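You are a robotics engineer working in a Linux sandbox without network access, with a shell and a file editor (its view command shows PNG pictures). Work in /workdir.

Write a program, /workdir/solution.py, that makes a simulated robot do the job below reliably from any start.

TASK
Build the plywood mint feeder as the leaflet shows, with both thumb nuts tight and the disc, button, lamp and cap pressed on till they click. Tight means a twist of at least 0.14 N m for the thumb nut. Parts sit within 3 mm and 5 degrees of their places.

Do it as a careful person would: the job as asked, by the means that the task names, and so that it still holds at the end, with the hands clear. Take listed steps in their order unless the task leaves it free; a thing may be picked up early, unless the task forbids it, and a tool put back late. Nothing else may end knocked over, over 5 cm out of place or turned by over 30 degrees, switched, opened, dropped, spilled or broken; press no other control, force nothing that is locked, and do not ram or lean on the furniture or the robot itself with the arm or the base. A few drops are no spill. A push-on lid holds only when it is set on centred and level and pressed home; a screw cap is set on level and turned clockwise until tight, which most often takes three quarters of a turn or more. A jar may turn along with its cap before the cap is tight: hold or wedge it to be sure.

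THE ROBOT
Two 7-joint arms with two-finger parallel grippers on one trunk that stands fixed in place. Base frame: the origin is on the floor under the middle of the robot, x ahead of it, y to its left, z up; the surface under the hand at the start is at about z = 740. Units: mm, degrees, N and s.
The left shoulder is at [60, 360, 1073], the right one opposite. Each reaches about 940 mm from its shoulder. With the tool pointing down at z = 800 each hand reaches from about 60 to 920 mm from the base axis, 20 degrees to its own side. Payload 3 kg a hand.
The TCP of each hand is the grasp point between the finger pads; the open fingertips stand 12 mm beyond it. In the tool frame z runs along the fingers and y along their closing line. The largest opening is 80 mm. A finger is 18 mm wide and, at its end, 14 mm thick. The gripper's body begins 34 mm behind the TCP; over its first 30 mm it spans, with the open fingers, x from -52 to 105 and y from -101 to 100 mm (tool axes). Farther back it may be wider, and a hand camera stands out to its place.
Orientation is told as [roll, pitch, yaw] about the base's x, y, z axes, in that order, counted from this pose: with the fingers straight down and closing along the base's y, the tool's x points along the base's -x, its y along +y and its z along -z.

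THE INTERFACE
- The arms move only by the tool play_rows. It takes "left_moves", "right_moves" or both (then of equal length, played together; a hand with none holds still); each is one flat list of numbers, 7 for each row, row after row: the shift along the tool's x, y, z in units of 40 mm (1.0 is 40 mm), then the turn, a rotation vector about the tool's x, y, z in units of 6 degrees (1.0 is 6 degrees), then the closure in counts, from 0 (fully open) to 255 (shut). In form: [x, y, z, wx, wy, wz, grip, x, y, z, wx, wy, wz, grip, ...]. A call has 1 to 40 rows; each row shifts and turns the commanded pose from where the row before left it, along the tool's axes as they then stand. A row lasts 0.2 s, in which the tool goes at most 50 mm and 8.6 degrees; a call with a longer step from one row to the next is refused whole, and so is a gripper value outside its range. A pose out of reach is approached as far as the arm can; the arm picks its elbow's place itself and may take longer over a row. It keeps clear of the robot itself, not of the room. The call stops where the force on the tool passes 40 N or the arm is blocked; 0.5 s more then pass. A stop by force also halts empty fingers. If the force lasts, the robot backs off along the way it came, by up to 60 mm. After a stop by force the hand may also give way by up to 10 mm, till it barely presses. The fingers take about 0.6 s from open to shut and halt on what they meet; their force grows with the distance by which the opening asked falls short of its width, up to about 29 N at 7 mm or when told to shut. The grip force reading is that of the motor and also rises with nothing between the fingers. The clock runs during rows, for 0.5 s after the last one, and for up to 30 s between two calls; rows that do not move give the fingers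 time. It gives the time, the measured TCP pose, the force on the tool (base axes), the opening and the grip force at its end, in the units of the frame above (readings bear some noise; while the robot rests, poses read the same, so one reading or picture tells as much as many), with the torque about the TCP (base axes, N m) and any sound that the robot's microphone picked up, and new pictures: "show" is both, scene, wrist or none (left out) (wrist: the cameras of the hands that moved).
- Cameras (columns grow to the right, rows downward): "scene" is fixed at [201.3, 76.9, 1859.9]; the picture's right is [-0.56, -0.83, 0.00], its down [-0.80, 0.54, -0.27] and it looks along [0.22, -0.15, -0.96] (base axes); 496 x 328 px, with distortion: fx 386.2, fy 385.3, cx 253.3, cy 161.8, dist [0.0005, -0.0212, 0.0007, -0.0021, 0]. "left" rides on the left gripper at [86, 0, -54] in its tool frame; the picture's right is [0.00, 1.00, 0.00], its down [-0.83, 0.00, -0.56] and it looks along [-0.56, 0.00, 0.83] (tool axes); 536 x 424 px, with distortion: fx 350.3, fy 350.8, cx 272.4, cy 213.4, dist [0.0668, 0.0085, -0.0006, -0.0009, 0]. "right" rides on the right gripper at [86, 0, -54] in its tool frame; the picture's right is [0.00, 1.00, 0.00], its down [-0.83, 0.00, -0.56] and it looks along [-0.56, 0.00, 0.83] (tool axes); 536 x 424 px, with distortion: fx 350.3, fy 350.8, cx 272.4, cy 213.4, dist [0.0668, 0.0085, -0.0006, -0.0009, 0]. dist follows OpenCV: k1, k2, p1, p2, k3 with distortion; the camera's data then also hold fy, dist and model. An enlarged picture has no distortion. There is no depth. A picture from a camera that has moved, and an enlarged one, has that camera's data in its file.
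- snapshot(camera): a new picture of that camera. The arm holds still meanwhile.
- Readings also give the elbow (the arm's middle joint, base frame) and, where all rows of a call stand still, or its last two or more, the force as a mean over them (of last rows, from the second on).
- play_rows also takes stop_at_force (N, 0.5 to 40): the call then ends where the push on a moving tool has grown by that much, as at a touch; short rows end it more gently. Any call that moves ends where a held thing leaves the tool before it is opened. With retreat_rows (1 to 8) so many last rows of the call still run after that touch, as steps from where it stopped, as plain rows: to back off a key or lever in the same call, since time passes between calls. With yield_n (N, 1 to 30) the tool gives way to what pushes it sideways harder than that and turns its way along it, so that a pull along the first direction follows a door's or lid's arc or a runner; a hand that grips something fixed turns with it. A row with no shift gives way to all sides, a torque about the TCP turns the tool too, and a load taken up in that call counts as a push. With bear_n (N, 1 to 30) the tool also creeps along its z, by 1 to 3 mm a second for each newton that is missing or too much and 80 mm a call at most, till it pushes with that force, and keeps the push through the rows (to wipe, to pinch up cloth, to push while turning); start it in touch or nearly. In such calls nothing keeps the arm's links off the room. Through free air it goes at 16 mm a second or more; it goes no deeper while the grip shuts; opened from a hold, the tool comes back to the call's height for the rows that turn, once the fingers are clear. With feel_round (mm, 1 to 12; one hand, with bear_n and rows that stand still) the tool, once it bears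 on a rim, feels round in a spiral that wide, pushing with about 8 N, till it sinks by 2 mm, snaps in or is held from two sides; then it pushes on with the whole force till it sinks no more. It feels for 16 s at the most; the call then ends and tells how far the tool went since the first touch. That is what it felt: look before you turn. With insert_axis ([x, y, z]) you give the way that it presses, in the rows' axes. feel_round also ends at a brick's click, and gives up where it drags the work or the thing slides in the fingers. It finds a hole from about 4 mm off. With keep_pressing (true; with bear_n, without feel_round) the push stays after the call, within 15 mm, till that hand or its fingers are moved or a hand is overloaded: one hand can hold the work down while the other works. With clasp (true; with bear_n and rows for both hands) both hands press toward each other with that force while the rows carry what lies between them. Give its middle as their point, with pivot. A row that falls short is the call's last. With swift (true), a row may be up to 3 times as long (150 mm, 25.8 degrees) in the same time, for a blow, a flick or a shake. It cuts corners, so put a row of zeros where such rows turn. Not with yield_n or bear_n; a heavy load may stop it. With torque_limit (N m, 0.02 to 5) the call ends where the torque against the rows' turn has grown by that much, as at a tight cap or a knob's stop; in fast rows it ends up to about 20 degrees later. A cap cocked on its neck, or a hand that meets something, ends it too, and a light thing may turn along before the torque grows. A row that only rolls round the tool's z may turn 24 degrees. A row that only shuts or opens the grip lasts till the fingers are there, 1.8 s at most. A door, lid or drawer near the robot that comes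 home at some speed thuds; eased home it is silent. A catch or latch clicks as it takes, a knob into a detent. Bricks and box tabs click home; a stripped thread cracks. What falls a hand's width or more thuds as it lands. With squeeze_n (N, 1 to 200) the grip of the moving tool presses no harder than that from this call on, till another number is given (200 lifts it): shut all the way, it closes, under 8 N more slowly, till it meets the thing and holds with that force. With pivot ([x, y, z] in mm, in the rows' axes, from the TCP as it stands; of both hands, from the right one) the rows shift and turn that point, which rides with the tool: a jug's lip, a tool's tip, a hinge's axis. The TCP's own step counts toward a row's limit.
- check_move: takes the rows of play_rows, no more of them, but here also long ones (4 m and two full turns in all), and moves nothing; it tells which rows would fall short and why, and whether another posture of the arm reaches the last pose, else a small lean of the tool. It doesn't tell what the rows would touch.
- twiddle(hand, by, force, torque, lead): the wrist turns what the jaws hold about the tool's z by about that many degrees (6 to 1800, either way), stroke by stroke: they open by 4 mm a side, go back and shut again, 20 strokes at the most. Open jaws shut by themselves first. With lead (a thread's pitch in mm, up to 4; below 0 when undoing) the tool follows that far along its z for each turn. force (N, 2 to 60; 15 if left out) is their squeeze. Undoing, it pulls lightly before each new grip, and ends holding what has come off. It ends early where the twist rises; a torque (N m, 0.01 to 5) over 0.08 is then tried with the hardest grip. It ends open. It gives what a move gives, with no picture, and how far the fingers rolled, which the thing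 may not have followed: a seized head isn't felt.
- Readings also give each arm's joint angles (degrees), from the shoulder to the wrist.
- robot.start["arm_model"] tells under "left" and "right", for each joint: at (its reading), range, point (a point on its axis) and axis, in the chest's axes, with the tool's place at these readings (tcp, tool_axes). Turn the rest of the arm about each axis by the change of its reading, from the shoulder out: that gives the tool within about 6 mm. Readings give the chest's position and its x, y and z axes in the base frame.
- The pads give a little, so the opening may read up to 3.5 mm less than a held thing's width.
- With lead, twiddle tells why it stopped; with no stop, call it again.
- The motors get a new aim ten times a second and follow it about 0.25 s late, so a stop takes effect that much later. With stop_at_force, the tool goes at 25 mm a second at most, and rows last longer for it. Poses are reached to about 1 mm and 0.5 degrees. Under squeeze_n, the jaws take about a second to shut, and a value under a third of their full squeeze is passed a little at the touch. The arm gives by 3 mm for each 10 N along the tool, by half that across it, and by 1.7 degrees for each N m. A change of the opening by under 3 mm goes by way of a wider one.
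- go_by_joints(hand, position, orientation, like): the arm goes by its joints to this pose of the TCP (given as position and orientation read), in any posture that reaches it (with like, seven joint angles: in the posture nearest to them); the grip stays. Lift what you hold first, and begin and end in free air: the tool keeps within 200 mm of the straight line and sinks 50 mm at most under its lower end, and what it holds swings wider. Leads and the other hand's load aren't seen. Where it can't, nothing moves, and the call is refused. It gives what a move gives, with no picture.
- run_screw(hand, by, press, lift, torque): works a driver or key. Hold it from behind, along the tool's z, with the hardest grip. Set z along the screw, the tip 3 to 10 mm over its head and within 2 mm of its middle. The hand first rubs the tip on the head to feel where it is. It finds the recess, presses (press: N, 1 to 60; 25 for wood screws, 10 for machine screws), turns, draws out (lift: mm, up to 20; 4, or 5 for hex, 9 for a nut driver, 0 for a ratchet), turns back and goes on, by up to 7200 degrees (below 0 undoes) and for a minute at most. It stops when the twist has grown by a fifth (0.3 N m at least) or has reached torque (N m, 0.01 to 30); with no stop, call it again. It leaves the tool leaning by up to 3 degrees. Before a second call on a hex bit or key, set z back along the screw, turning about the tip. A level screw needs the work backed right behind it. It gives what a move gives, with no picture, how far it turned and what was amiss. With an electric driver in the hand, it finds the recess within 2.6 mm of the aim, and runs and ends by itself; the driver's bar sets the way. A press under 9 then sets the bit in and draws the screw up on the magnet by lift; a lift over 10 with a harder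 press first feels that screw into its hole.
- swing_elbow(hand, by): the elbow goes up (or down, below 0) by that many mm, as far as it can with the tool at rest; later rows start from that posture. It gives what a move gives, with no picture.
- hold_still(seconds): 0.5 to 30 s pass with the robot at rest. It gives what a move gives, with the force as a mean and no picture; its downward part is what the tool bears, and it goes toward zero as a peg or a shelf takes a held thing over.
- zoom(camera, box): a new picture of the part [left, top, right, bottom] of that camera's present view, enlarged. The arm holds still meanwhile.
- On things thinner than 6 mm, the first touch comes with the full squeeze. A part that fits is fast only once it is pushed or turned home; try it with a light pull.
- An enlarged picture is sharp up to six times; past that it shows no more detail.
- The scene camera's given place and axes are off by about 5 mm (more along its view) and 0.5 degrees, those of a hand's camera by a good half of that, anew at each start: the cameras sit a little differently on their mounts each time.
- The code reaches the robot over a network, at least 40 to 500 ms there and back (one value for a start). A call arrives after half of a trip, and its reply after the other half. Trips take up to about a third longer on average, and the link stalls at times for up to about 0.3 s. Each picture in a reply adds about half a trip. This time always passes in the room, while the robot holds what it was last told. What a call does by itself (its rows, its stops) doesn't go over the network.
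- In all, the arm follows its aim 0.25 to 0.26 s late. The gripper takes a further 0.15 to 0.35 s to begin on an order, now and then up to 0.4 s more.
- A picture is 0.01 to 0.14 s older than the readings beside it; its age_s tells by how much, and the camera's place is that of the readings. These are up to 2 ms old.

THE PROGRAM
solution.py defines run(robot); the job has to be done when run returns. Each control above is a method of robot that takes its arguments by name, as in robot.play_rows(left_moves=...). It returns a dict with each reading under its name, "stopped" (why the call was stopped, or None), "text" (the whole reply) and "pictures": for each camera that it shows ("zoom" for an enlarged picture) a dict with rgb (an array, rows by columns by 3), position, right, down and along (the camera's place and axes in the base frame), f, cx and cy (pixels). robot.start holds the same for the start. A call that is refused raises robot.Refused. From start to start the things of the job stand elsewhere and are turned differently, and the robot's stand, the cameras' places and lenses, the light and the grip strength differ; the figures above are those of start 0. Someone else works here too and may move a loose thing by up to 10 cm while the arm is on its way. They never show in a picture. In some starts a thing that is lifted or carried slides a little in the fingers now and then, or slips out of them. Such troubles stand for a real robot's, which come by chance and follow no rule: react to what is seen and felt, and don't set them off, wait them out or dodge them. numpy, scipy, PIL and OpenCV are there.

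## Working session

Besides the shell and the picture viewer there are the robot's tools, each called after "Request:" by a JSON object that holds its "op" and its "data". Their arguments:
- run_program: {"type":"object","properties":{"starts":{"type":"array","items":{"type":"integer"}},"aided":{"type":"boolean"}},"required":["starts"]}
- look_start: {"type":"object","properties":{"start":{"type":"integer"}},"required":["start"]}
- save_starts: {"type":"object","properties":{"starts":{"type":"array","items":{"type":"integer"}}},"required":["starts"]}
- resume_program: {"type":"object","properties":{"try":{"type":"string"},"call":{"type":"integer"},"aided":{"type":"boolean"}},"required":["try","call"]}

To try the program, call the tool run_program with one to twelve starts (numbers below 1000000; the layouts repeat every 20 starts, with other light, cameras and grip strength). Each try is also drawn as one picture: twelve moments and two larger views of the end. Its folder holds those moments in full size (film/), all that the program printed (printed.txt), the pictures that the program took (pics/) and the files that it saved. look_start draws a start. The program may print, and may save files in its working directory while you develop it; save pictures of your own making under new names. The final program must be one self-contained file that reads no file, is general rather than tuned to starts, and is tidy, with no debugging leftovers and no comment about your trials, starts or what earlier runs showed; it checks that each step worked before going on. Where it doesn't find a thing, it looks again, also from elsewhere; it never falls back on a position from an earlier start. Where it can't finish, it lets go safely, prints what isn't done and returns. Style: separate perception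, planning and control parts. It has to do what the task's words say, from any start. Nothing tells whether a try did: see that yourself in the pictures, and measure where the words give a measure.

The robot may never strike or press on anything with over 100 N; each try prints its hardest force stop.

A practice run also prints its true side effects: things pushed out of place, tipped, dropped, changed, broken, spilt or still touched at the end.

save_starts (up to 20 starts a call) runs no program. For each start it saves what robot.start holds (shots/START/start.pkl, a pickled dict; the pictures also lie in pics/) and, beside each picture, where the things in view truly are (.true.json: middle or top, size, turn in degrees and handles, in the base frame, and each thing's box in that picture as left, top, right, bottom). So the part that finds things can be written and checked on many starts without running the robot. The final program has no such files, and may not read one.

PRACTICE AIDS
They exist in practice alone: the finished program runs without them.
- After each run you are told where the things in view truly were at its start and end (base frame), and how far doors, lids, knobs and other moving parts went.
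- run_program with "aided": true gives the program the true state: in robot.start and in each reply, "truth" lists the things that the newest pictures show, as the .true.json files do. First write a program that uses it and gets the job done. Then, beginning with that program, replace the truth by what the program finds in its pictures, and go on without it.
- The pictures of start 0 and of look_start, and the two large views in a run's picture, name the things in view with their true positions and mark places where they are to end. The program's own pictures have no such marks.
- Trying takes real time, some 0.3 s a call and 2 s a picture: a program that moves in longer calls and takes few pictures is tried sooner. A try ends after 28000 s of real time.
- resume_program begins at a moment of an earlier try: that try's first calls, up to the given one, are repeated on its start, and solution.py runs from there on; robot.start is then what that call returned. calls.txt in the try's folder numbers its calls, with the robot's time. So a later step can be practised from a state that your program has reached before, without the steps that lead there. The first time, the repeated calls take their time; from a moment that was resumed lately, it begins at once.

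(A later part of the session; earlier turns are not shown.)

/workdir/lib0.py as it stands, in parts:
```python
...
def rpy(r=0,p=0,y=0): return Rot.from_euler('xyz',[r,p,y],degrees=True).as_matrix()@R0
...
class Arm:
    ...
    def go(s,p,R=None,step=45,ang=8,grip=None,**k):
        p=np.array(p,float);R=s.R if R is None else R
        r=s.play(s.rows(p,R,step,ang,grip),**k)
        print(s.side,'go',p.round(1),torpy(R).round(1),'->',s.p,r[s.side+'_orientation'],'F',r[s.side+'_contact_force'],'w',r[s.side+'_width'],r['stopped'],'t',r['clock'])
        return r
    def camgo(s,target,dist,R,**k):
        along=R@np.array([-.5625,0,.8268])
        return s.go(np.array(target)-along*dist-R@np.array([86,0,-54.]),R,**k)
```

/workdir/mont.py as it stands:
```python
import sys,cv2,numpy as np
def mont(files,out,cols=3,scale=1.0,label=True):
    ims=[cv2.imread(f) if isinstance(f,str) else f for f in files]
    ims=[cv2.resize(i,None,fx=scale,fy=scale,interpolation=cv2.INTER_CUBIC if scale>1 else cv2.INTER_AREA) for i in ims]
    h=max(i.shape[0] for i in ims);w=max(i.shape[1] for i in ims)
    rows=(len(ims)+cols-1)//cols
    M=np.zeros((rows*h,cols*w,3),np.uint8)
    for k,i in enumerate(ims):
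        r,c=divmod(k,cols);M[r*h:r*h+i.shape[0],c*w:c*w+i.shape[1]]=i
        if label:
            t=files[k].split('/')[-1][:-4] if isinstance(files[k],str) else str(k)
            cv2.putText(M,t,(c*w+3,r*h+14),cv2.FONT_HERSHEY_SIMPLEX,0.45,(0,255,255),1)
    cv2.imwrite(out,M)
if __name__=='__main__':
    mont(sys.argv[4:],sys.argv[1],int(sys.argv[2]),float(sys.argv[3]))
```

Request:
{"op": "run_program", "data": {"starts": [0], "aided": true}}

```text
start 0: the program ran to its end; ended at 6 s after 12 calls; force stops 0; side effects: none; picture: runs/003_start0/film.png
truly, at the start (base frame, mm): feeder base middle [480.0, -39.0, 751.0], turned -94.0 degrees; side wall middle [370.0, 175.0, 790.0], turned -90.0 degrees; cross brace middle [338.0, 305.0, 758.0], turned -90.0 degrees; side wall middle [370.0, 125.0, 790.0], turned -90.0 degrees; cross brace middle [382.0, 305.0, 758.0], turned -90.0 degrees; servo plate middle [460.0, 305.0, 759.0], turned -90.0 degrees; controller board middle [489.0, 151.0, 756.0], turned -101.0 degrees; block battery middle [523.0, 308.0, 749.0], turned 94.0 degrees; catch dish middle [624.0, -5.0, 750.0], turned -93.0 degrees; hopper bridge middle [332.0, -40.0, 759.0], turned 0.0 degrees; feeder deck middle [385.0, -290.0, 785.0], turned -90.0 degrees; servo middle [455.0, -451.0, 766.0], turned -151.0 degrees; spacer middle [649.0, -254.0, 752.0], turned 100.0 degrees; spacer middle [289.0, -85.0, 752.0], turned 11.0 degrees; hopper tube middle [628.0, -367.0, 782.0], turned 48.0 degrees; start button middle [632.0, -434.0, 756.0], turned -32.0 degrees
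truly, at the end (base frame, mm): feeder base middle [480.0, -39.0, 751.0], turned -94.0 degrees; side wall middle [370.0, 175.0, 790.0], turned -90.0 degrees; cross brace middle [338.0, 305.0, 758.0], turned -90.0 degrees; side wall middle [370.0, 125.0, 790.0], turned -90.0 degrees; cross brace middle [382.0, 305.0, 758.0], turned -90.0 degrees; servo plate middle [460.0, 305.0, 759.0], turned -90.0 degrees; controller board middle [489.0, 151.0, 756.0], turned -101.0 degrees; block battery middle [523.0, 308.0, 749.0], turned 94.0 degrees; catch dish middle [624.0, -5.0, 750.0], turned -93.0 degrees; hopper bridge middle [332.0, -40.0, 759.0], turned 0.0 degrees; feeder deck middle [385.0, -290.0, 785.0], turned -90.0 degrees; spacer middle [649.0, -254.0, 752.0], turned 100.0 degrees; spacer middle [289.0, -85.0, 752.0], turned 11.0 degrees; hopper tube middle [628.0, -367.0, 782.0], turned 48.0 degrees; start button middle [632.0, -434.0, 756.0], turned -32.0 degrees; pilot lamp middle [281.0, -176.0, 756.0], turned 117.0 degrees
'hopper bridge', {'name': 'hopper bridge', 'centre': [332.0, -40.0, 759.0], 'size': [40.0, 138.0, 6.0], 'yaw': 0.0, 'tilt': 0, 'foot_top_z': [756.0, 762.0]}), ('feeder deck', {'name': 'feeder deck', 'centre': [385.0, -290.0, 785.0], 'size': [180.0, 144.0, 46.0], 'yaw': -90.0, 'tilt': 0, 'foot_top_z': [762.0, 808.0]}), ('servo', {'name': 'servo', 'centre': [455.0, -451.0, 766.0], 'size': [54.0, 20.0, 53.0], 'yaw': -151.0, 'tilt': 0, 'foot_top_z': [740.0, 793.0]}), ('spacer', {'name': 'spacer', 'centre': [649.0, -254.0, 752.0], 'size': [13.0, 13.0, 25.0], 'yaw': 100.0, 'tilt': 0, 'foot_top_z': [740.0, 765.0]}), ('spacer', {'name': 'spacer', 'centre': [289.0, -85.0, 752.0], 'size': [13.0, 13.0, 25.0], 'yaw': 11.0, 'tilt': 0, 'foot_top_z': [740.0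, 765.0]}), ('hopper tube', {'name': 'hopper tube', 'centre': [628.0, -367.0, 782.0], 'size': [35.0, 35.0, 85.0], 'yaw': 48.0, 'tilt': 0, 'foot_top_z': [740.0, 825.0]}), ('start button', {'name': 'start button', 'centre': [632.0, -434.0, 756.0], 'size': [20.0, 20.0, 32.0], 'yaw': -32.0, 'tilt': 0, 'foot_top_z': [740.0, 772.0]})]
left go [ 450.  450. 1100.] [0. 0. 0.] -> [ 449.7  448.  1097.7] [-0.2, -0.1, 0.0] F [0.3, 0.4, 0.1] w 79.9 None t 2.3
right go [ 480. -130. 1080.] [  0. -20.   0.] -> [ 479.6 -130.3 1079.9] [-0.1, -20.0, 0.0] F [-0.3, -0.1, -0.1] w 79.6 None t 3.9
clock: 3.9
left_position: [449.8, 448.0, 1098.1]
left_orientation: [0.0, 0.0, 0.0]
left_contact_force: [-0.2, 0.0, 0.2]
left_moment: [0.01, -0.01, 0.0]
left_width: 79.9
left_gripper_force: 0.1
left_joint angles: [-0.7, -27.8, -10.8, 142.1, -5.5, 65.4, -8.0]
left_elbow: [-16.8, 373.2, 1390.8]
right_position: [479.6, -130.3, 1079.9]
right_orientation: [-0.1, -20.0, 0.0]
right_contact_force: [-0.3, -0.1, -0.1]
right_moment: [0.04, 0.01, 0.0]
right_width: 79.6
right_gripper_force: 0.0
right_joint angles: [8.8, -21.5, 21.7, 144.3, -3.5, 38.6, 32.6]
right_elbow: [10.2, -338.7, 1393.9]
right joints allow a turn about the tool's z of: [130.0, -260.0]
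chest position: [0.1, -0.0, 1073.1]
chest axes: [[1.0, -0.0001, 0.0], [0.0001, 1.0, 0.0002], [0.0, -0.0002, 1.0]]
1.02 times; it has an f, cx and cy of its own
dict_keys(['stopped', 'text', '1.02 times; it has an f, cx and cy of its own', 'truth', 'pictures'])
{'position': array([ 380.9, -130.3, 1100.7]), 'right': array([-3.1e-03,  1.0e+00,  2.0e-04]), 'down': array([0.5856, 0.0017, 0.8106]), 'along': array([ 0.8106,  0.0027, -0.5856]), 'f': 356.9, 'cx': 270.7, 'cy': 211.6, 'age_s': 0.039, 'rgb': (421, 536, 3)}
```

```bash
cd /workdir; ls -R runs/003_start0; head -c 600 runs/003_start0/printed.txt; cat runs/003_start0/calls.txt
```

```text
runs/003_start0:
calls.txt
film
film.png
pics
printed.txt
solution.py

runs/003_start0/film:
00_0s.png
01_0s.png
02_0s.png
03_4s.png
04_4s.png
05_4s.png
06_4s.png
07_4s.png
08_4s.png
09_6s.png
10_6s.png
11_6s.png

runs/003_start0/pics:
000_left.json
000_left.png
000_right.json
000_right.png
000_scene.json
000_scene.png
002_right.json
002_right.png
002_scene.json
002_scene.png
003_zoom.json
003_zoom.png
004_zoom.json
004_zoom.png
005_zoom.json
005_zoom.png
006_zoom.json
006_zoom.png
007_zoom.json
007_zoom.png
008_zoom.json
008_zoom.png
009_zoom.json
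009_zoom.png
010_zoom.json
010_zoom.png
011_zoom.json
011_zoom.png
012_zoom.json
012_zoom.png
/workdir/runs/003_start0 ['Refused', 'start']
[('feeder base', {'name': 'feeder base', 'centre': [480.0, -39.0, 751.0], 'size': [210.0, 150.0, 22.0], 'yaw': -94.0, 'tilt': 0, 'foot_top_z': [740.0, 762.0]}), ('side wall', {'name': 'side wall', 'centre': [370.0, 175.0, 790.0], 'size': [6.0, 134.0, 94.0], 'yaw': -90.0, 'tilt': 0, 'foot_top_z': [743.0, 837.0]}), ('cross brace', {'name': 'cross brace', 'centre': [338.0, 305.0, 758.0], 'size': [130.0, 6.0, 30.0], 'yaw': -90.0, 'tilt': 0, 'foot_top_z': [743.0, 773.0]}), ('side wall', {'name': 'side wall', 'centre': [370.0, 125.0, 790.0], 'size': [6.01 2.3 s play_rows
2 3.9 s play_rows
3 4.2 s zoom
4 4.6 s zoom
5 4.8 s zoom
6 5.0 s zoom
7 5.3 s zoom
8 5.5 s zoom
9 5.7 s zoom
10 5.9 s zoom
11 6.1 s zoom
12 6.3 s zoom
```

View /workdir/runs/003_start0/film.png

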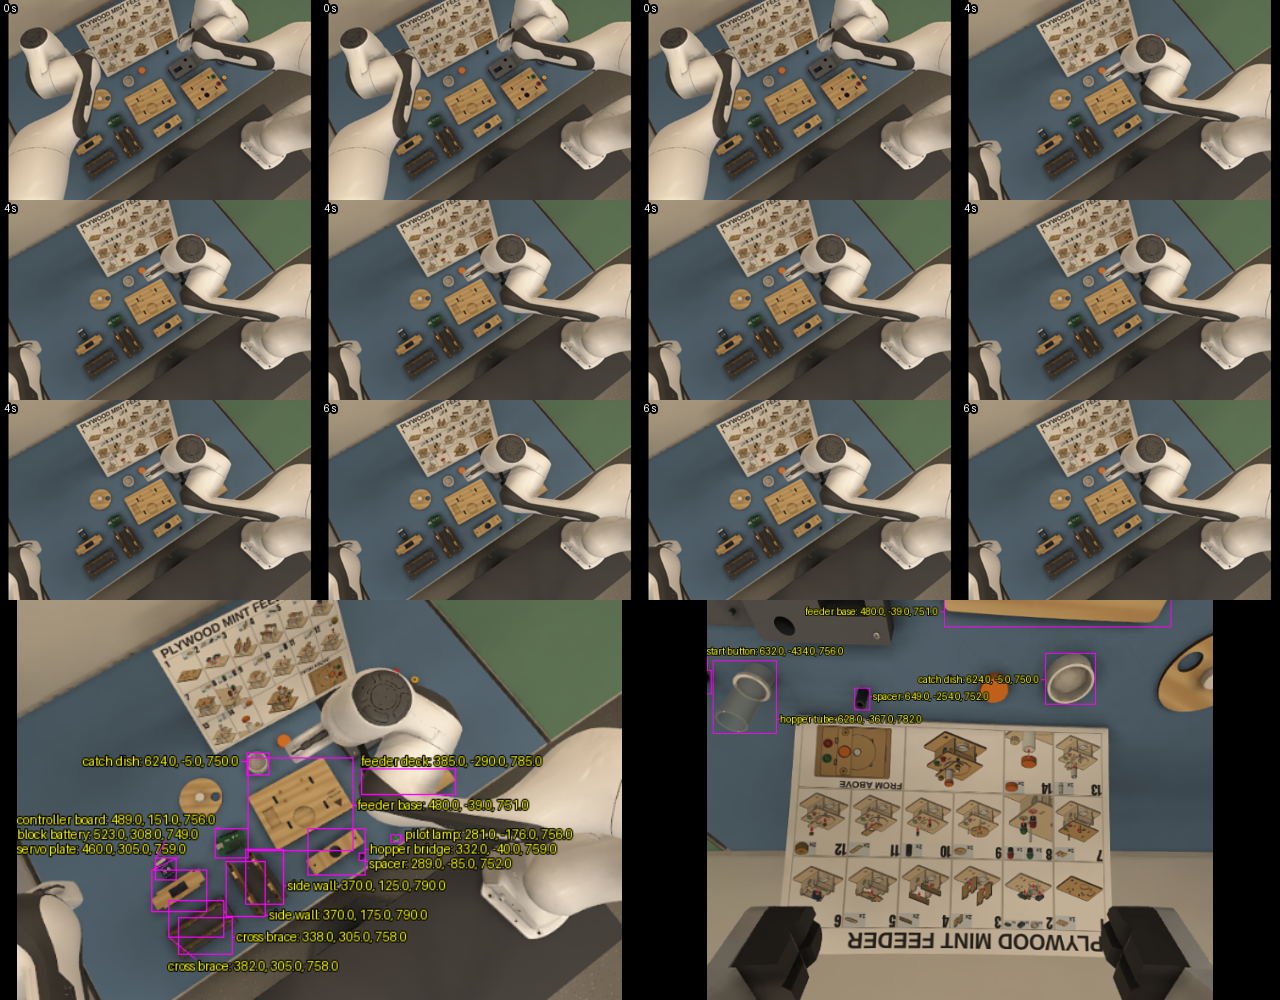

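```bash
cd /workdir; cat > solution.py <<'E'
import sys,os; sys.path.insert(0,'/workdir')
from lib0 import *
def run(robot):
    st={'r':robot.start}
    L=Arm(robot,'left',st);Rr=Arm(robot,'right',st)
    L.go([450,450,1100],rpy())
    r=Rr.go([480,-130,1080],rpy(0,-20,0),show='wrist')
    # corners of panel grid in picture
    H=cv2.getPerspectiveTransform(np.float32([[0,0],[6,0],[6,3],[0,3]]),np.float32([[431,349],[77,347],[96,130],[424,138]]))
    for j in range(3):
        for i in range(6):
            if j==2 and i in(3,5): continue
            w=2 if (j==2 and i>=2) else 1
            c=cv2.perspectiveTransform(np.float32([[[i,j],[i+w,j],[i,j+1],[i+w,j+1]]]),H)[0]
            r=robot.zoom(camera='right',box=[float(c[:,0].min()-3),float(c[:,1].min()-3),float(c[:,0].max()+3),float(c[:,1].max()+3)])
            print(r['text'],r['pictures']['zoom']['rgb'].shape)
            cv2.imwrite(f'panel{j}{i}.png',r['pictures']['zoom']['rgb'][::-1,::-1,::-1])
E
```

```text
(no output)
```

Request:
{"op": "run_program", "data": {"starts": [0], "aided": true}}

```text
start 0: the program ran to its end; ended at 8 s after 18 calls; force stops 0; side effects: none; picture: runs/004_start0/film.png
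truly, at the start (base frame, mm): feeder base middle [480.0, -39.0, 751.0], turned -94.0 degrees; side wall middle [370.0, 175.0, 790.0], turned -90.0 degrees; cross brace middle [338.0, 305.0, 758.0], turned -90.0 degrees; side wall middle [370.0, 125.0, 790.0], turned -90.0 degrees; cross brace middle [382.0, 305.0, 758.0], turned -90.0 degrees; servo plate middle [460.0, 305.0, 759.0], turned -90.0 degrees; controller board middle [489.0, 151.0, 756.0], turned -101.0 degrees; block battery middle [523.0, 308.0, 749.0], turned 94.0 degrees; catch dish middle [624.0, -5.0, 750.0], turned -93.0 degrees; hopper bridge middle [332.0, -40.0, 759.0], turned 0.0 degrees; feeder deck middle [385.0, -290.0, 785.0], turned -90.0 degrees; servo middle [455.0, -451.0, 766.0], turned -151.0 degrees; spacer middle [649.0, -254.0, 752.0], turned 100.0 degrees; spacer middle [289.0, -85.0, 752.0], turned 11.0 degrees; hopper tube middle [628.0, -367.0, 782.0], turned 48.0 degrees; start button middle [632.0, -434.0, 756.0], turned -32.0 degrees
truly, at the end (base frame, mm): feeder base middle [480.0, -39.0, 751.0], turned -94.0 degrees; side wall middle [370.0, 175.0, 790.0], turned -90.0 degrees; cross brace middle [338.0, 305.0, 758.0], turned -90.0 degrees; side wall middle [370.0, 125.0, 790.0], turned -90.0 degrees; cross brace middle [382.0, 305.0, 758.0], turned -90.0 degrees; servo plate middle [460.0, 305.0, 759.0], turned -90.0 degrees; controller board middle [489.0, 151.0, 756.0], turned -101.0 degrees; block battery middle [523.0, 308.0, 749.0], turned 94.0 degrees; catch dish middle [624.0, -5.0, 750.0], turned -93.0 degrees; hopper bridge middle [332.0, -40.0, 759.0], turned 0.0 degrees; feeder deck middle [385.0, -290.0, 785.0], turned -90.0 degrees; spacer middle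 [649.0, -254.0, 752.0], turned 100.0 degrees; spacer middle [289.0, -85.0, 752.0], turned 11.0 degrees; hopper tube middle [628.0, -367.0, 782.0], turned 48.0 degrees; start button middle [632.0, -434.0, 756.0], turned -32.0 degrees; pilot lamp middle [281.0, -176.0, 756.0], turned 117.0 degrees
left go [ 450.  450. 1100.] [0. 0. 0.] -> [ 449.5  448.7 1098.5] [-0.2, -0.1, 0.0] F [0.2, 0.4, 0.4] w 79.9 None t 2.2
right go [ 480. -130. 1080.] [  0. -20.   0.] -> [ 479.9 -130.2 1079.4] [0.1, -20.0, -0.2] F [-0.2, -0.5, -0.7] w 79.6 None t 4.1
5.31 times; it has an f, cx and cy of its own (421, 536, 3)
5.28 times; it has an f, cx and cy of its own (421, 536, 3)
5.27 times; it has an f, cx and cy of its own (421, 536, 3)
5.23 times; it has an f, cx and cy of its own (421, 536, 3)
5.20 times; it has an f, cx and cy of its own (421, 536, 3)
5.20 times; it has an f, cx and cy of its own (421, 536, 3)
5.50 times; it has an f, cx and cy of its own (421, 536, 3)
5.46 times; it has an f, cx and cy of its own (421, 536, 3)
5.42 times; it has an f, cx and cy of its own (421, 536, 3)
5.40 times; it has an f, cx and cy of its own (421, 536, 3)
5.39 times; it has an f, cx and cy of its own (421, 536, 3)
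5.40 times; it has an f, cx and cy of its own (421, 536, 3)
5.73 times; it has an f, cx and cy of its own (421, 536, 3)
5.68 times; it has an f, cx and cy of its own (421, 536, 3)
4.53 times; it has an f, cx and cy of its own (421, 536, 3)
4.46 times; it has an f, cx and cy of its own (421, 536, 3)
```

```bash
cd /workdir; d=runs/004_start0; python3 mont.py v/a.png 3 1.15 $d/panel0*.png;python3 mont.py v/b.png 3 1.15 $d/panel1*.png;python3 mont.py v/c.png 2 1.5 $d/panel2*.png
```

```text
(no output)
```

View /workdir/v/a.png

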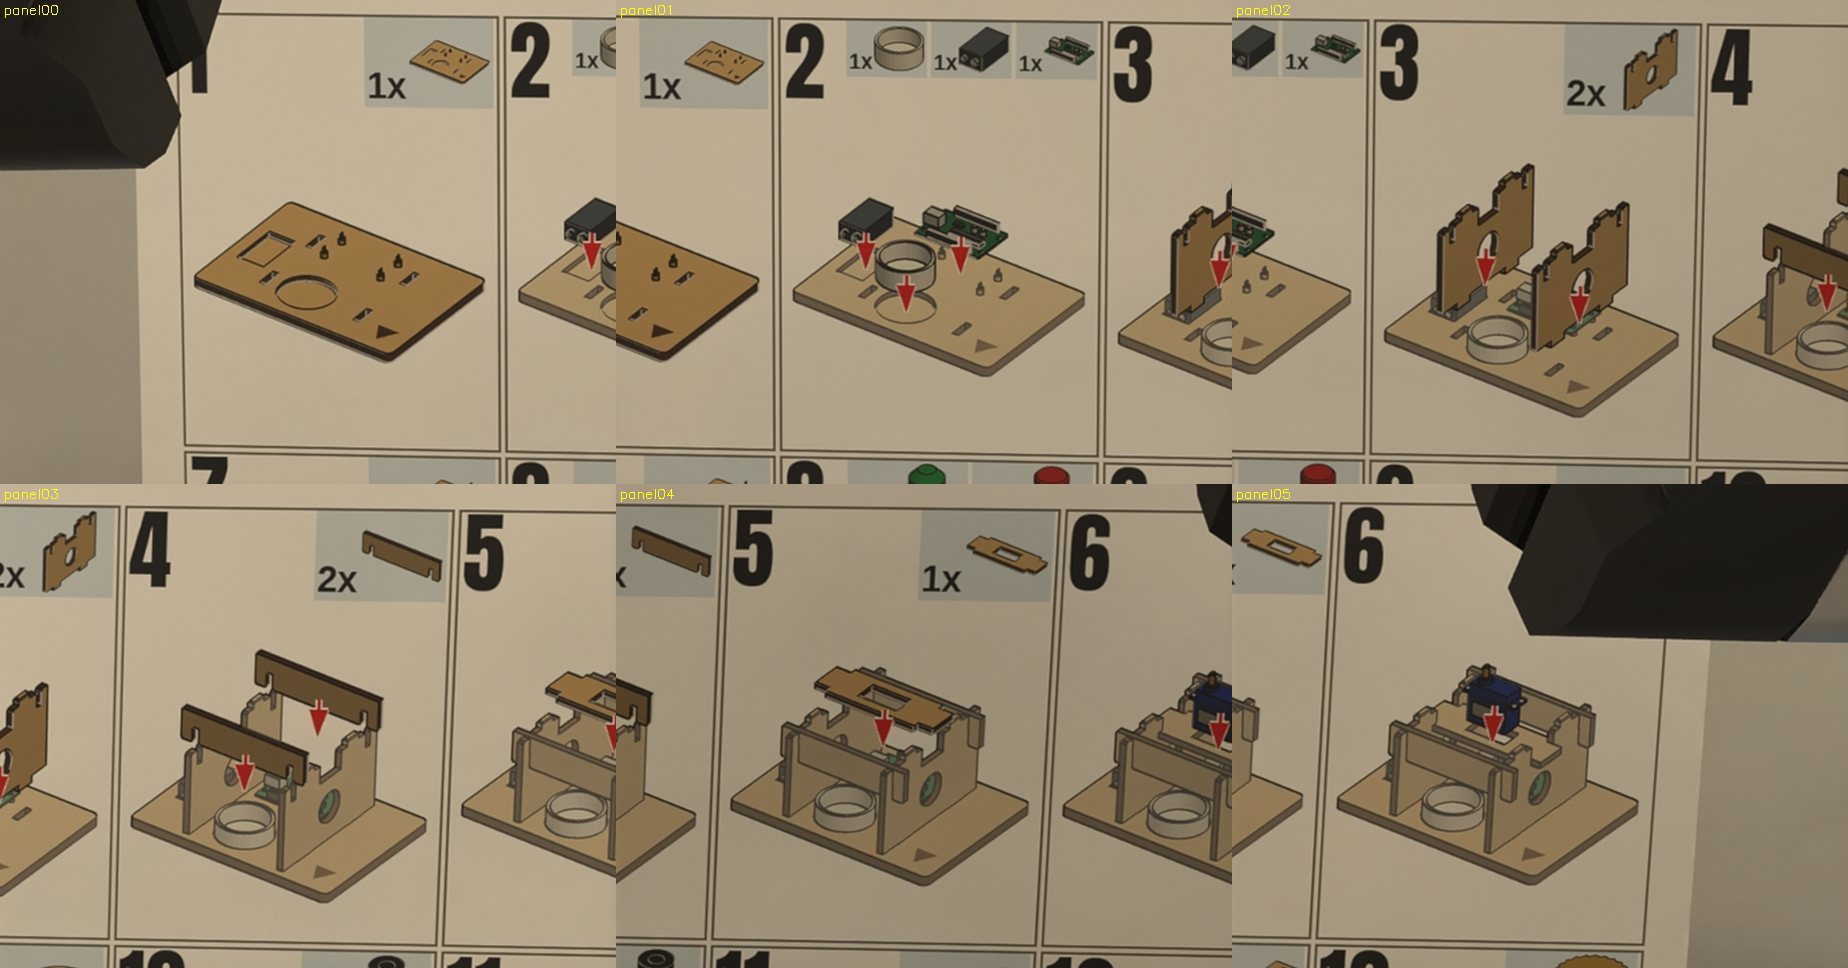

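View /workdir/v/b.png

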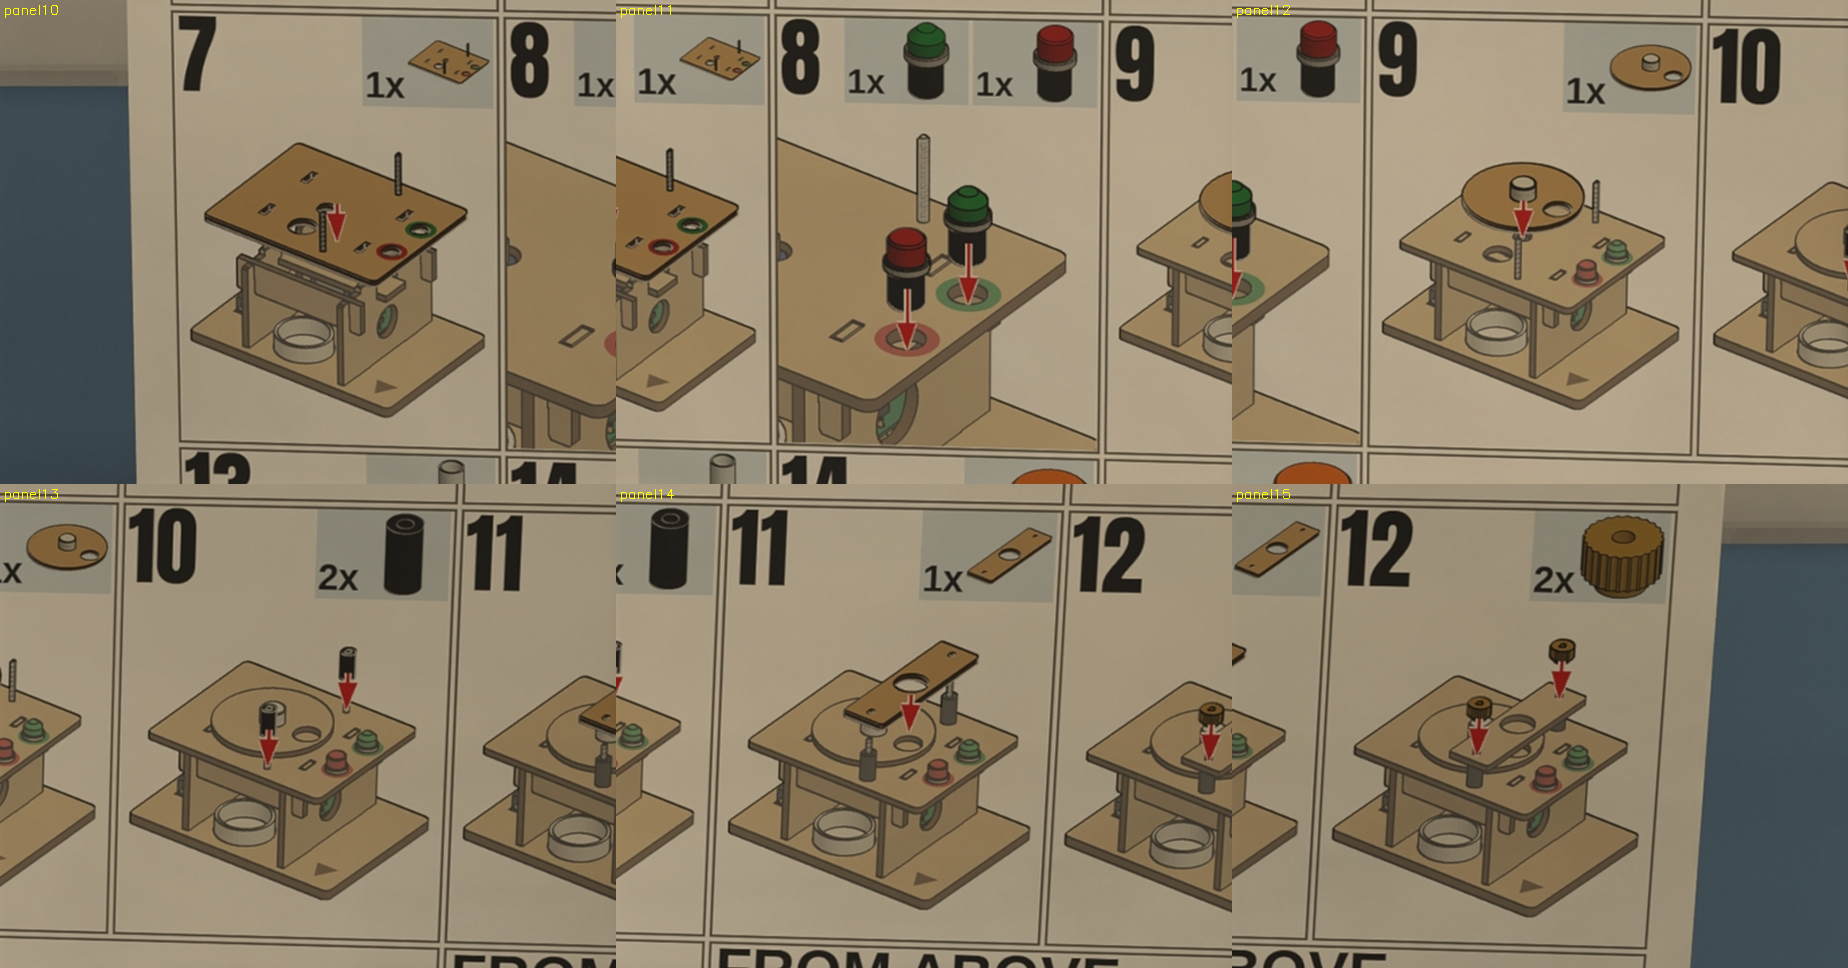

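View /workdir/v/c.png

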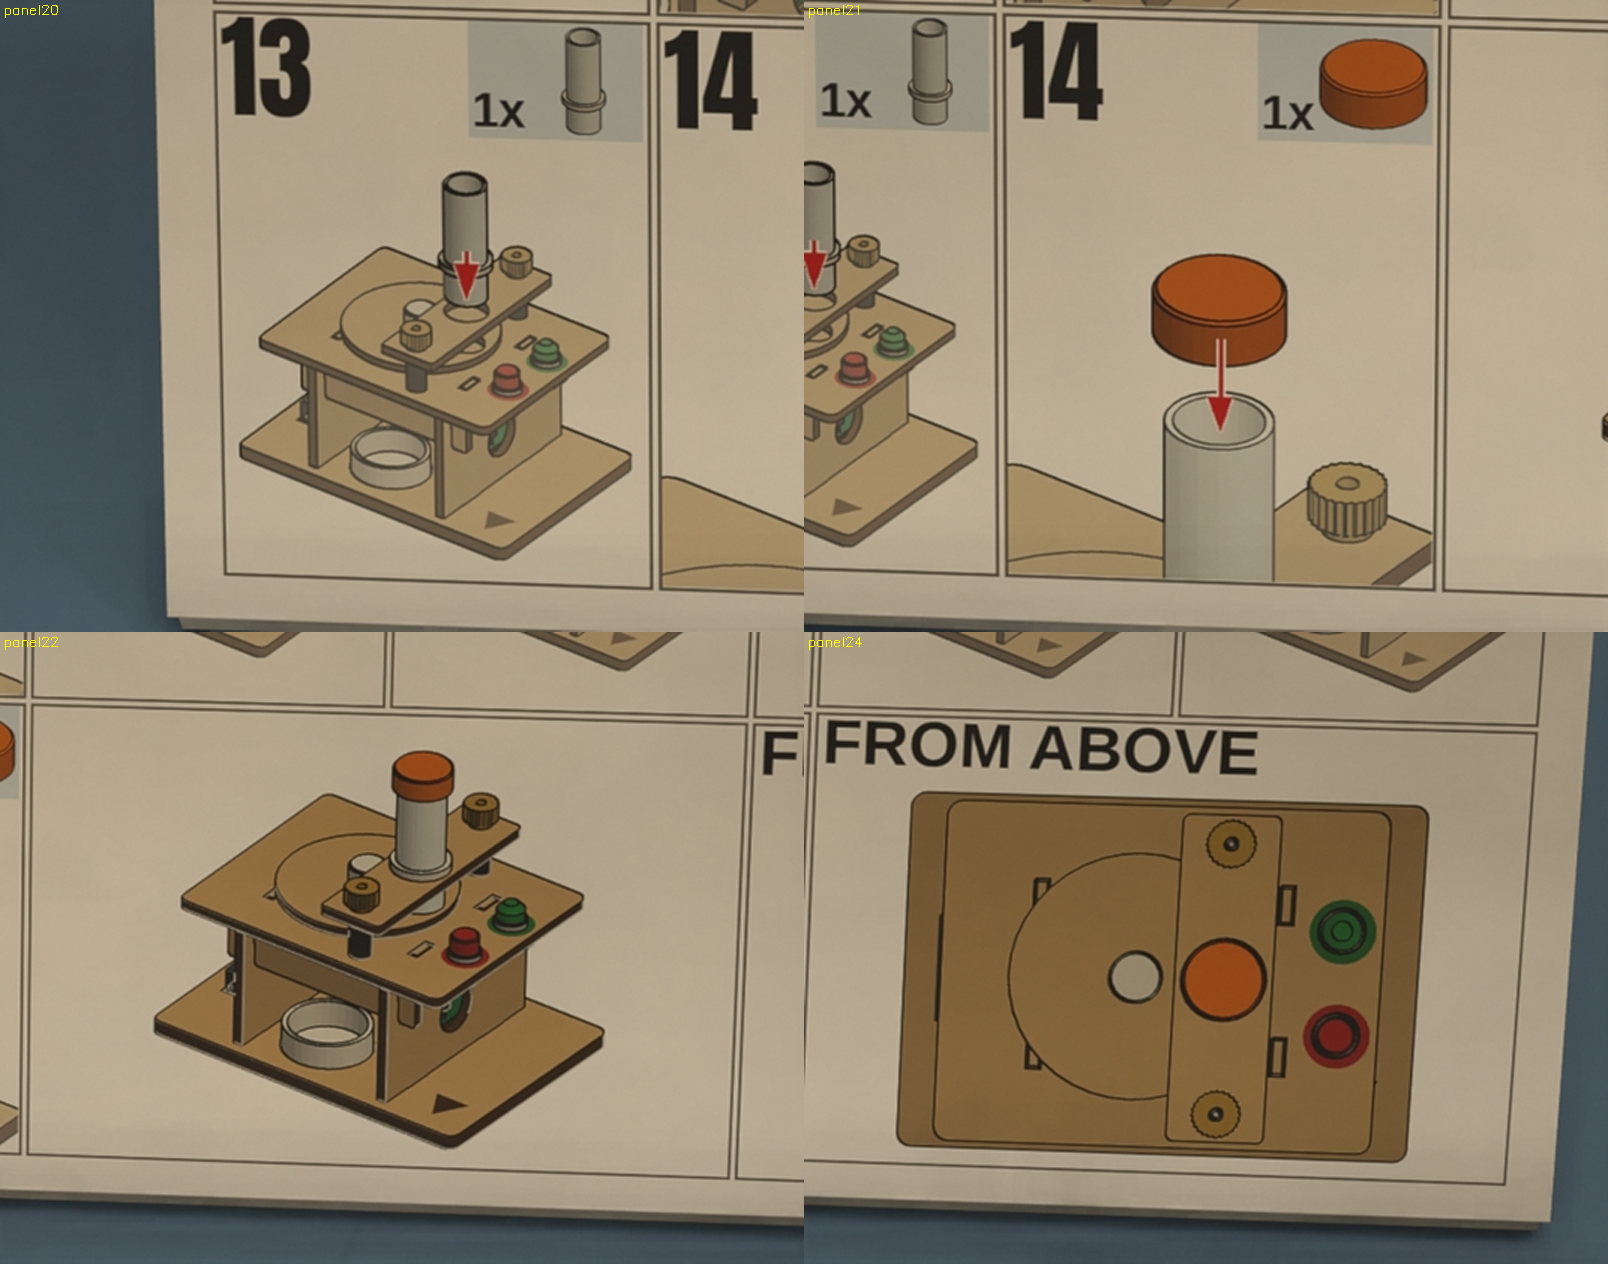

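```bash
cd /workdir; cat >> lib0.py <<'E'
def proj(pic,P):
    P=np.atleast_2d(P)-pic['position'];z=P@pic['along'];x=P@pic['right']/z;y=P@pic['down']/z
    if 'dist' in pic:
        k1,k2,p1,p2,_=pic['dist'];r2=x*x+y*y;k=1+k1*r2+k2*r2*r2
        x,y=x*k+2*p1*x*y+p2*(r2+2*x*x),y*k+p1*(r2+2*y*y)+2*p2*x*y
    return np.c_[pic['f']*x+pic['cx'],pic.get('fy',pic['f'])*y+pic['cy']]
def campic(arm):
    R=arm.R
    return dict(position=arm.p+R@np.array([86,0,-54.]),right=R[:,1],down=R@np.array([-.8268,0,-.5625]),along=R@np.array([-.5625,0,.8268]),f=350.3,cx=272.4,cy=213.4)
def shot(arm,name,target,width):
    c=campic(arm);uv=proj(c,np.array(target,float))[0];d=(np.array(target)-c['position'])@c['along']
    w=width/d*350/2;h=w*.79
    r=arm.r.zoom(camera=arm.side,box=[float(max(0,uv[0]-w)),float(max(0,uv[1]-h)),float(min(535,uv[0]+w)),float(min(423,uv[1]+h))])
    p=r['pictures']['zoom'];p['tcp']=arm.p;p['R']=arm.R;p['side']=arm.side
    pickle.dump(p,open(name+'.pkl','wb'));cv2.imwrite(name+'.png',p['rgb'][:,:,::-1])
    return r
E
cat > solution.py <<'E'
import sys,os; sys.path.insert(0,'/workdir')
from lib0 import *
def run(robot):
    st={'r':robot.start}
    L=Arm(robot,'left',st);Rr=Arm(robot,'right',st)
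    seen={}
    def view(A,name,t,w,views,dist=260):
        for k,(pitch,yaw) in enumerate(views):
            A.camgo(t,dist,rpy(0,pitch,yaw))
            r=shot(A,f'{name}_{k}',t,w)
            for x in r['truth']: seen[(x['name'],tuple(x['centre']))]=x
    L.go([450,450,1100],rpy())
    V=[(34,0),(-10,0),(-10,90)]
    view(Rr,'base',[480,-39,750],240,V)
    view(Rr,'deck',[385,-290,770],230,V)
    view(Rr,'bridge',[332,-40,755],170,V,230)
    view(Rr,'servo',[455,-451,765],100,V,230)
    view(Rr,'button',[632,-434,755],70,V,230)
    view(Rr,'tube',[628,-367,780],130,V)
    view(Rr,'nut',[590,-470,748],90,V,230)
    view(Rr,'spacer',[649,-254,752],60,V[:2],240)
    view(Rr,'cap',[630,-90,748],80,V[:2],240)
    view(Rr,'lamp',[281,-176,756],70,V[:2],230)
    view(Rr,'holder',[540,-310,760],240,V[:2],260)
    Rr.go([450,-450,1100],rpy())
    V=[(34,0),(-10,0),(-10,-90)]
    view(L,'dish',[624,-5,750],90,V[:2],240)
    view(L,'disc',[600,160,755],140,V,260)
    view(L,'board',[489,151,752],110,V,260)
    view(L,'battery',[523,308,749],90,V,230)
    view(L,'plate',[460,305,755],160,V,250)
    view(L,'brace',[360,305,758],170,V+[(-25,0)],260)
    view(L,'wall',[370,150,790],180,V+[(-30,-90)],280)
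    for k,x in seen.items(): print(x)
E
```

```text
(no output)
```

Request:
{"op": "run_program", "data": {"starts": [0], "aided": true}}

```text
start 0: the program ran to its end; ended at 148 s after 104 calls; force stops 0; side effects: none; picture: runs/005_start0/film.png
truly, at the start (base frame, mm): feeder base middle [480.0, -39.0, 751.0], turned -94.0 degrees; side wall middle [370.0, 175.0, 790.0], turned -90.0 degrees; cross brace middle [338.0, 305.0, 758.0], turned -90.0 degrees; side wall middle [370.0, 125.0, 790.0], turned -90.0 degrees; cross brace middle [382.0, 305.0, 758.0], turned -90.0 degrees; servo plate middle [460.0, 305.0, 759.0], turned -90.0 degrees; controller board middle [489.0, 151.0, 756.0], turned -101.0 degrees; block battery middle [523.0, 308.0, 749.0], turned 94.0 degrees; catch dish middle [624.0, -5.0, 750.0], turned -93.0 degrees; hopper bridge middle [332.0, -40.0, 759.0], turned 0.0 degrees; feeder deck middle [385.0, -290.0, 785.0], turned -90.0 degrees; servo middle [455.0, -451.0, 766.0], turned -151.0 degrees; spacer middle [649.0, -254.0, 752.0], turned 100.0 degrees; spacer middle [289.0, -85.0, 752.0], turned 11.0 degrees; hopper tube middle [628.0, -367.0, 782.0], turned 48.0 degrees; start button middle [632.0, -434.0, 756.0], turned -32.0 degrees
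truly, at the end (base frame, mm): feeder base middle [480.0, -39.0, 751.0], turned -94.0 degrees; side wall middle [370.0, 175.0, 790.0], turned -90.0 degrees; cross brace middle [338.0, 305.0, 758.0], turned -90.0 degrees; side wall middle [370.0, 125.0, 790.0], turned -90.0 degrees; cross brace middle [382.0, 305.0, 758.0], turned -90.0 degrees; servo plate middle [460.0, 305.0, 759.0], turned -90.0 degrees; controller board middle [489.0, 151.0, 756.0], turned -101.0 degrees; block battery middle [523.0, 308.0, 749.0], turned 94.0 degrees; catch dish middle [624.0, -5.0, 750.0], turned -93.0 degrees; hopper bridge middle [332.0, -40.0, 759.0], turned 0.0 degrees; feeder deck middle [385.0, -290.0, 785.0], turned -90.0 degrees; servo middle [455.0, -451.0, 766.0], turned -151.0 degrees; spacer middle [649.0, -254.0, 752.0], turned 100.0 degrees; spacer middle [289.0, -85.0, 752.0], turned 11.0 degrees; hopper tube middle [628.0, -367.0, 782.0], turned 48.0 degrees; start button middle [632.0, -434.0, 756.0], turned -32.0 degrees
 t 141.9
left go [370.  251.2 952.4] [ -0. -10. -90.] -> [370.4 250.8 952.3] [-0.5, -10.0, -90.4] F [-0.1, -0.1, 0.2] w 79.9 None t 145.2
left go [370.  300.7 908. ] [  0. -30. -90.] -> [370.  301.9 907.9] [0.2, -29.8, -89.8] F [-0.3, 0.3, -0.8] w 79.9 None t 147.3
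{'name': 'feeder base', 'centre': [480.0, -39.0, 751.0], 'size': [210.0, 150.0, 22.0], 'yaw': -94.0, 'tilt': 0, 'foot_top_z': [740.0, 762.0]}
{'name': 'side wall', 'centre': [370.0, 175.0, 790.0], 'size': [6.0, 134.0, 94.0], 'yaw': -90.0, 'tilt': 0, 'foot_top_z': [743.0, 837.0]}
{'name': 'cross brace', 'centre': [338.0, 305.0, 758.0], 'size': [130.0, 6.0, 30.0], 'yaw': -90.0, 'tilt': 0, 'foot_top_z': [743.0, 773.0]}
{'name': 'side wall', 'centre': [370.0, 125.0, 790.0], 'size': [6.0, 134.0, 94.0], 'yaw': -90.0, 'tilt': 0, 'foot_top_z': [743.0, 837.0]}
{'name': 'cross brace', 'centre': [382.0, 305.0, 758.0], 'size': [130.0, 6.0, 30.0], 'yaw': -90.0, 'tilt': 0, 'foot_top_z': [743.0, 773.0]}
{'name': 'servo plate', 'centre': [460.0, 305.0, 759.0], 'size': [124.0, 42.0, 6.0], 'yaw': -90.0, 'tilt': 0, 'foot_top_z': [756.0, 762.0]}
{'name': 'controller board', 'centre': [489.0, 151.0, 756.0], 'size': [70.0, 46.0, 12.0], 'yaw': -101.0, 'tilt': 0, 'foot_top_z': [750.0, 762.0]}
{'name': 'block battery', 'centre': [523.0, 308.0, 749.0], 'size': [26.0, 48.0, 18.0], 'yaw': 94.0, 'tilt': 0, 'foot_top_z': [740.0, 757.0]}
{'name': 'catch dish', 'centre': [624.0, -5.0, 750.0], 'size': [52.0, 52.0, 20.0], 'yaw': -93.0, 'tilt': 0, 'foot_top_z': [740.0, 760.0]}
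{'name': 'hopper bridge', 'centre': [332.0, -40.0, 759.0], 'size': [40.0, 138.0, 6.0], 'yaw': 0.0, 'tilt': 0, 'foot_top_z': [756.0, 762.0]}
{'name': 'feeder deck', 'centre': [385.0, -290.0, 785.0], 'size': [180.0, 144.0, 46.0], 'yaw': -90.0, 'tilt': 0, 'foot_top_z': [762.0, 808.0]}
{'name': 'servo', 'centre': [455.0, -451.0, 766.0], 'size': [54.0, 20.0, 53.0], 'yaw': -151.0, 'tilt': 0, 'foot_top_z': [740.0, 793.0]}
{'name': 'spacer', 'centre': [649.0, -254.0, 752.0], 'size': [13.0, 13.0, 25.0], 'yaw': 100.0, 'tilt': 0, 'foot_top_z': [740.0, 765.0]}
{'name': 'spacer', 'centre': [289.0, -85.0, 752.0], 'size': [13.0, 13.0, 25.0], 'yaw': 11.0, 'tilt': 0, 'foot_top_z': [740.0, 765.0]}
{'name': 'hopper tube', 'centre': [628.0, -367.0, 782.0], 'size': [35.0, 35.0, 85.0], 'yaw': 48.0, 'tilt': 0, 'foot_top_z': [740.0, 825.0]}
{'name': 'start button', 'centre': [632.0, -434.0, 756.0], 'size': [20.0, 20.0, 32.0], 'yaw': -32.0, 'tilt': 0, 'foot_top_z': [740.0, 772.0]}
```

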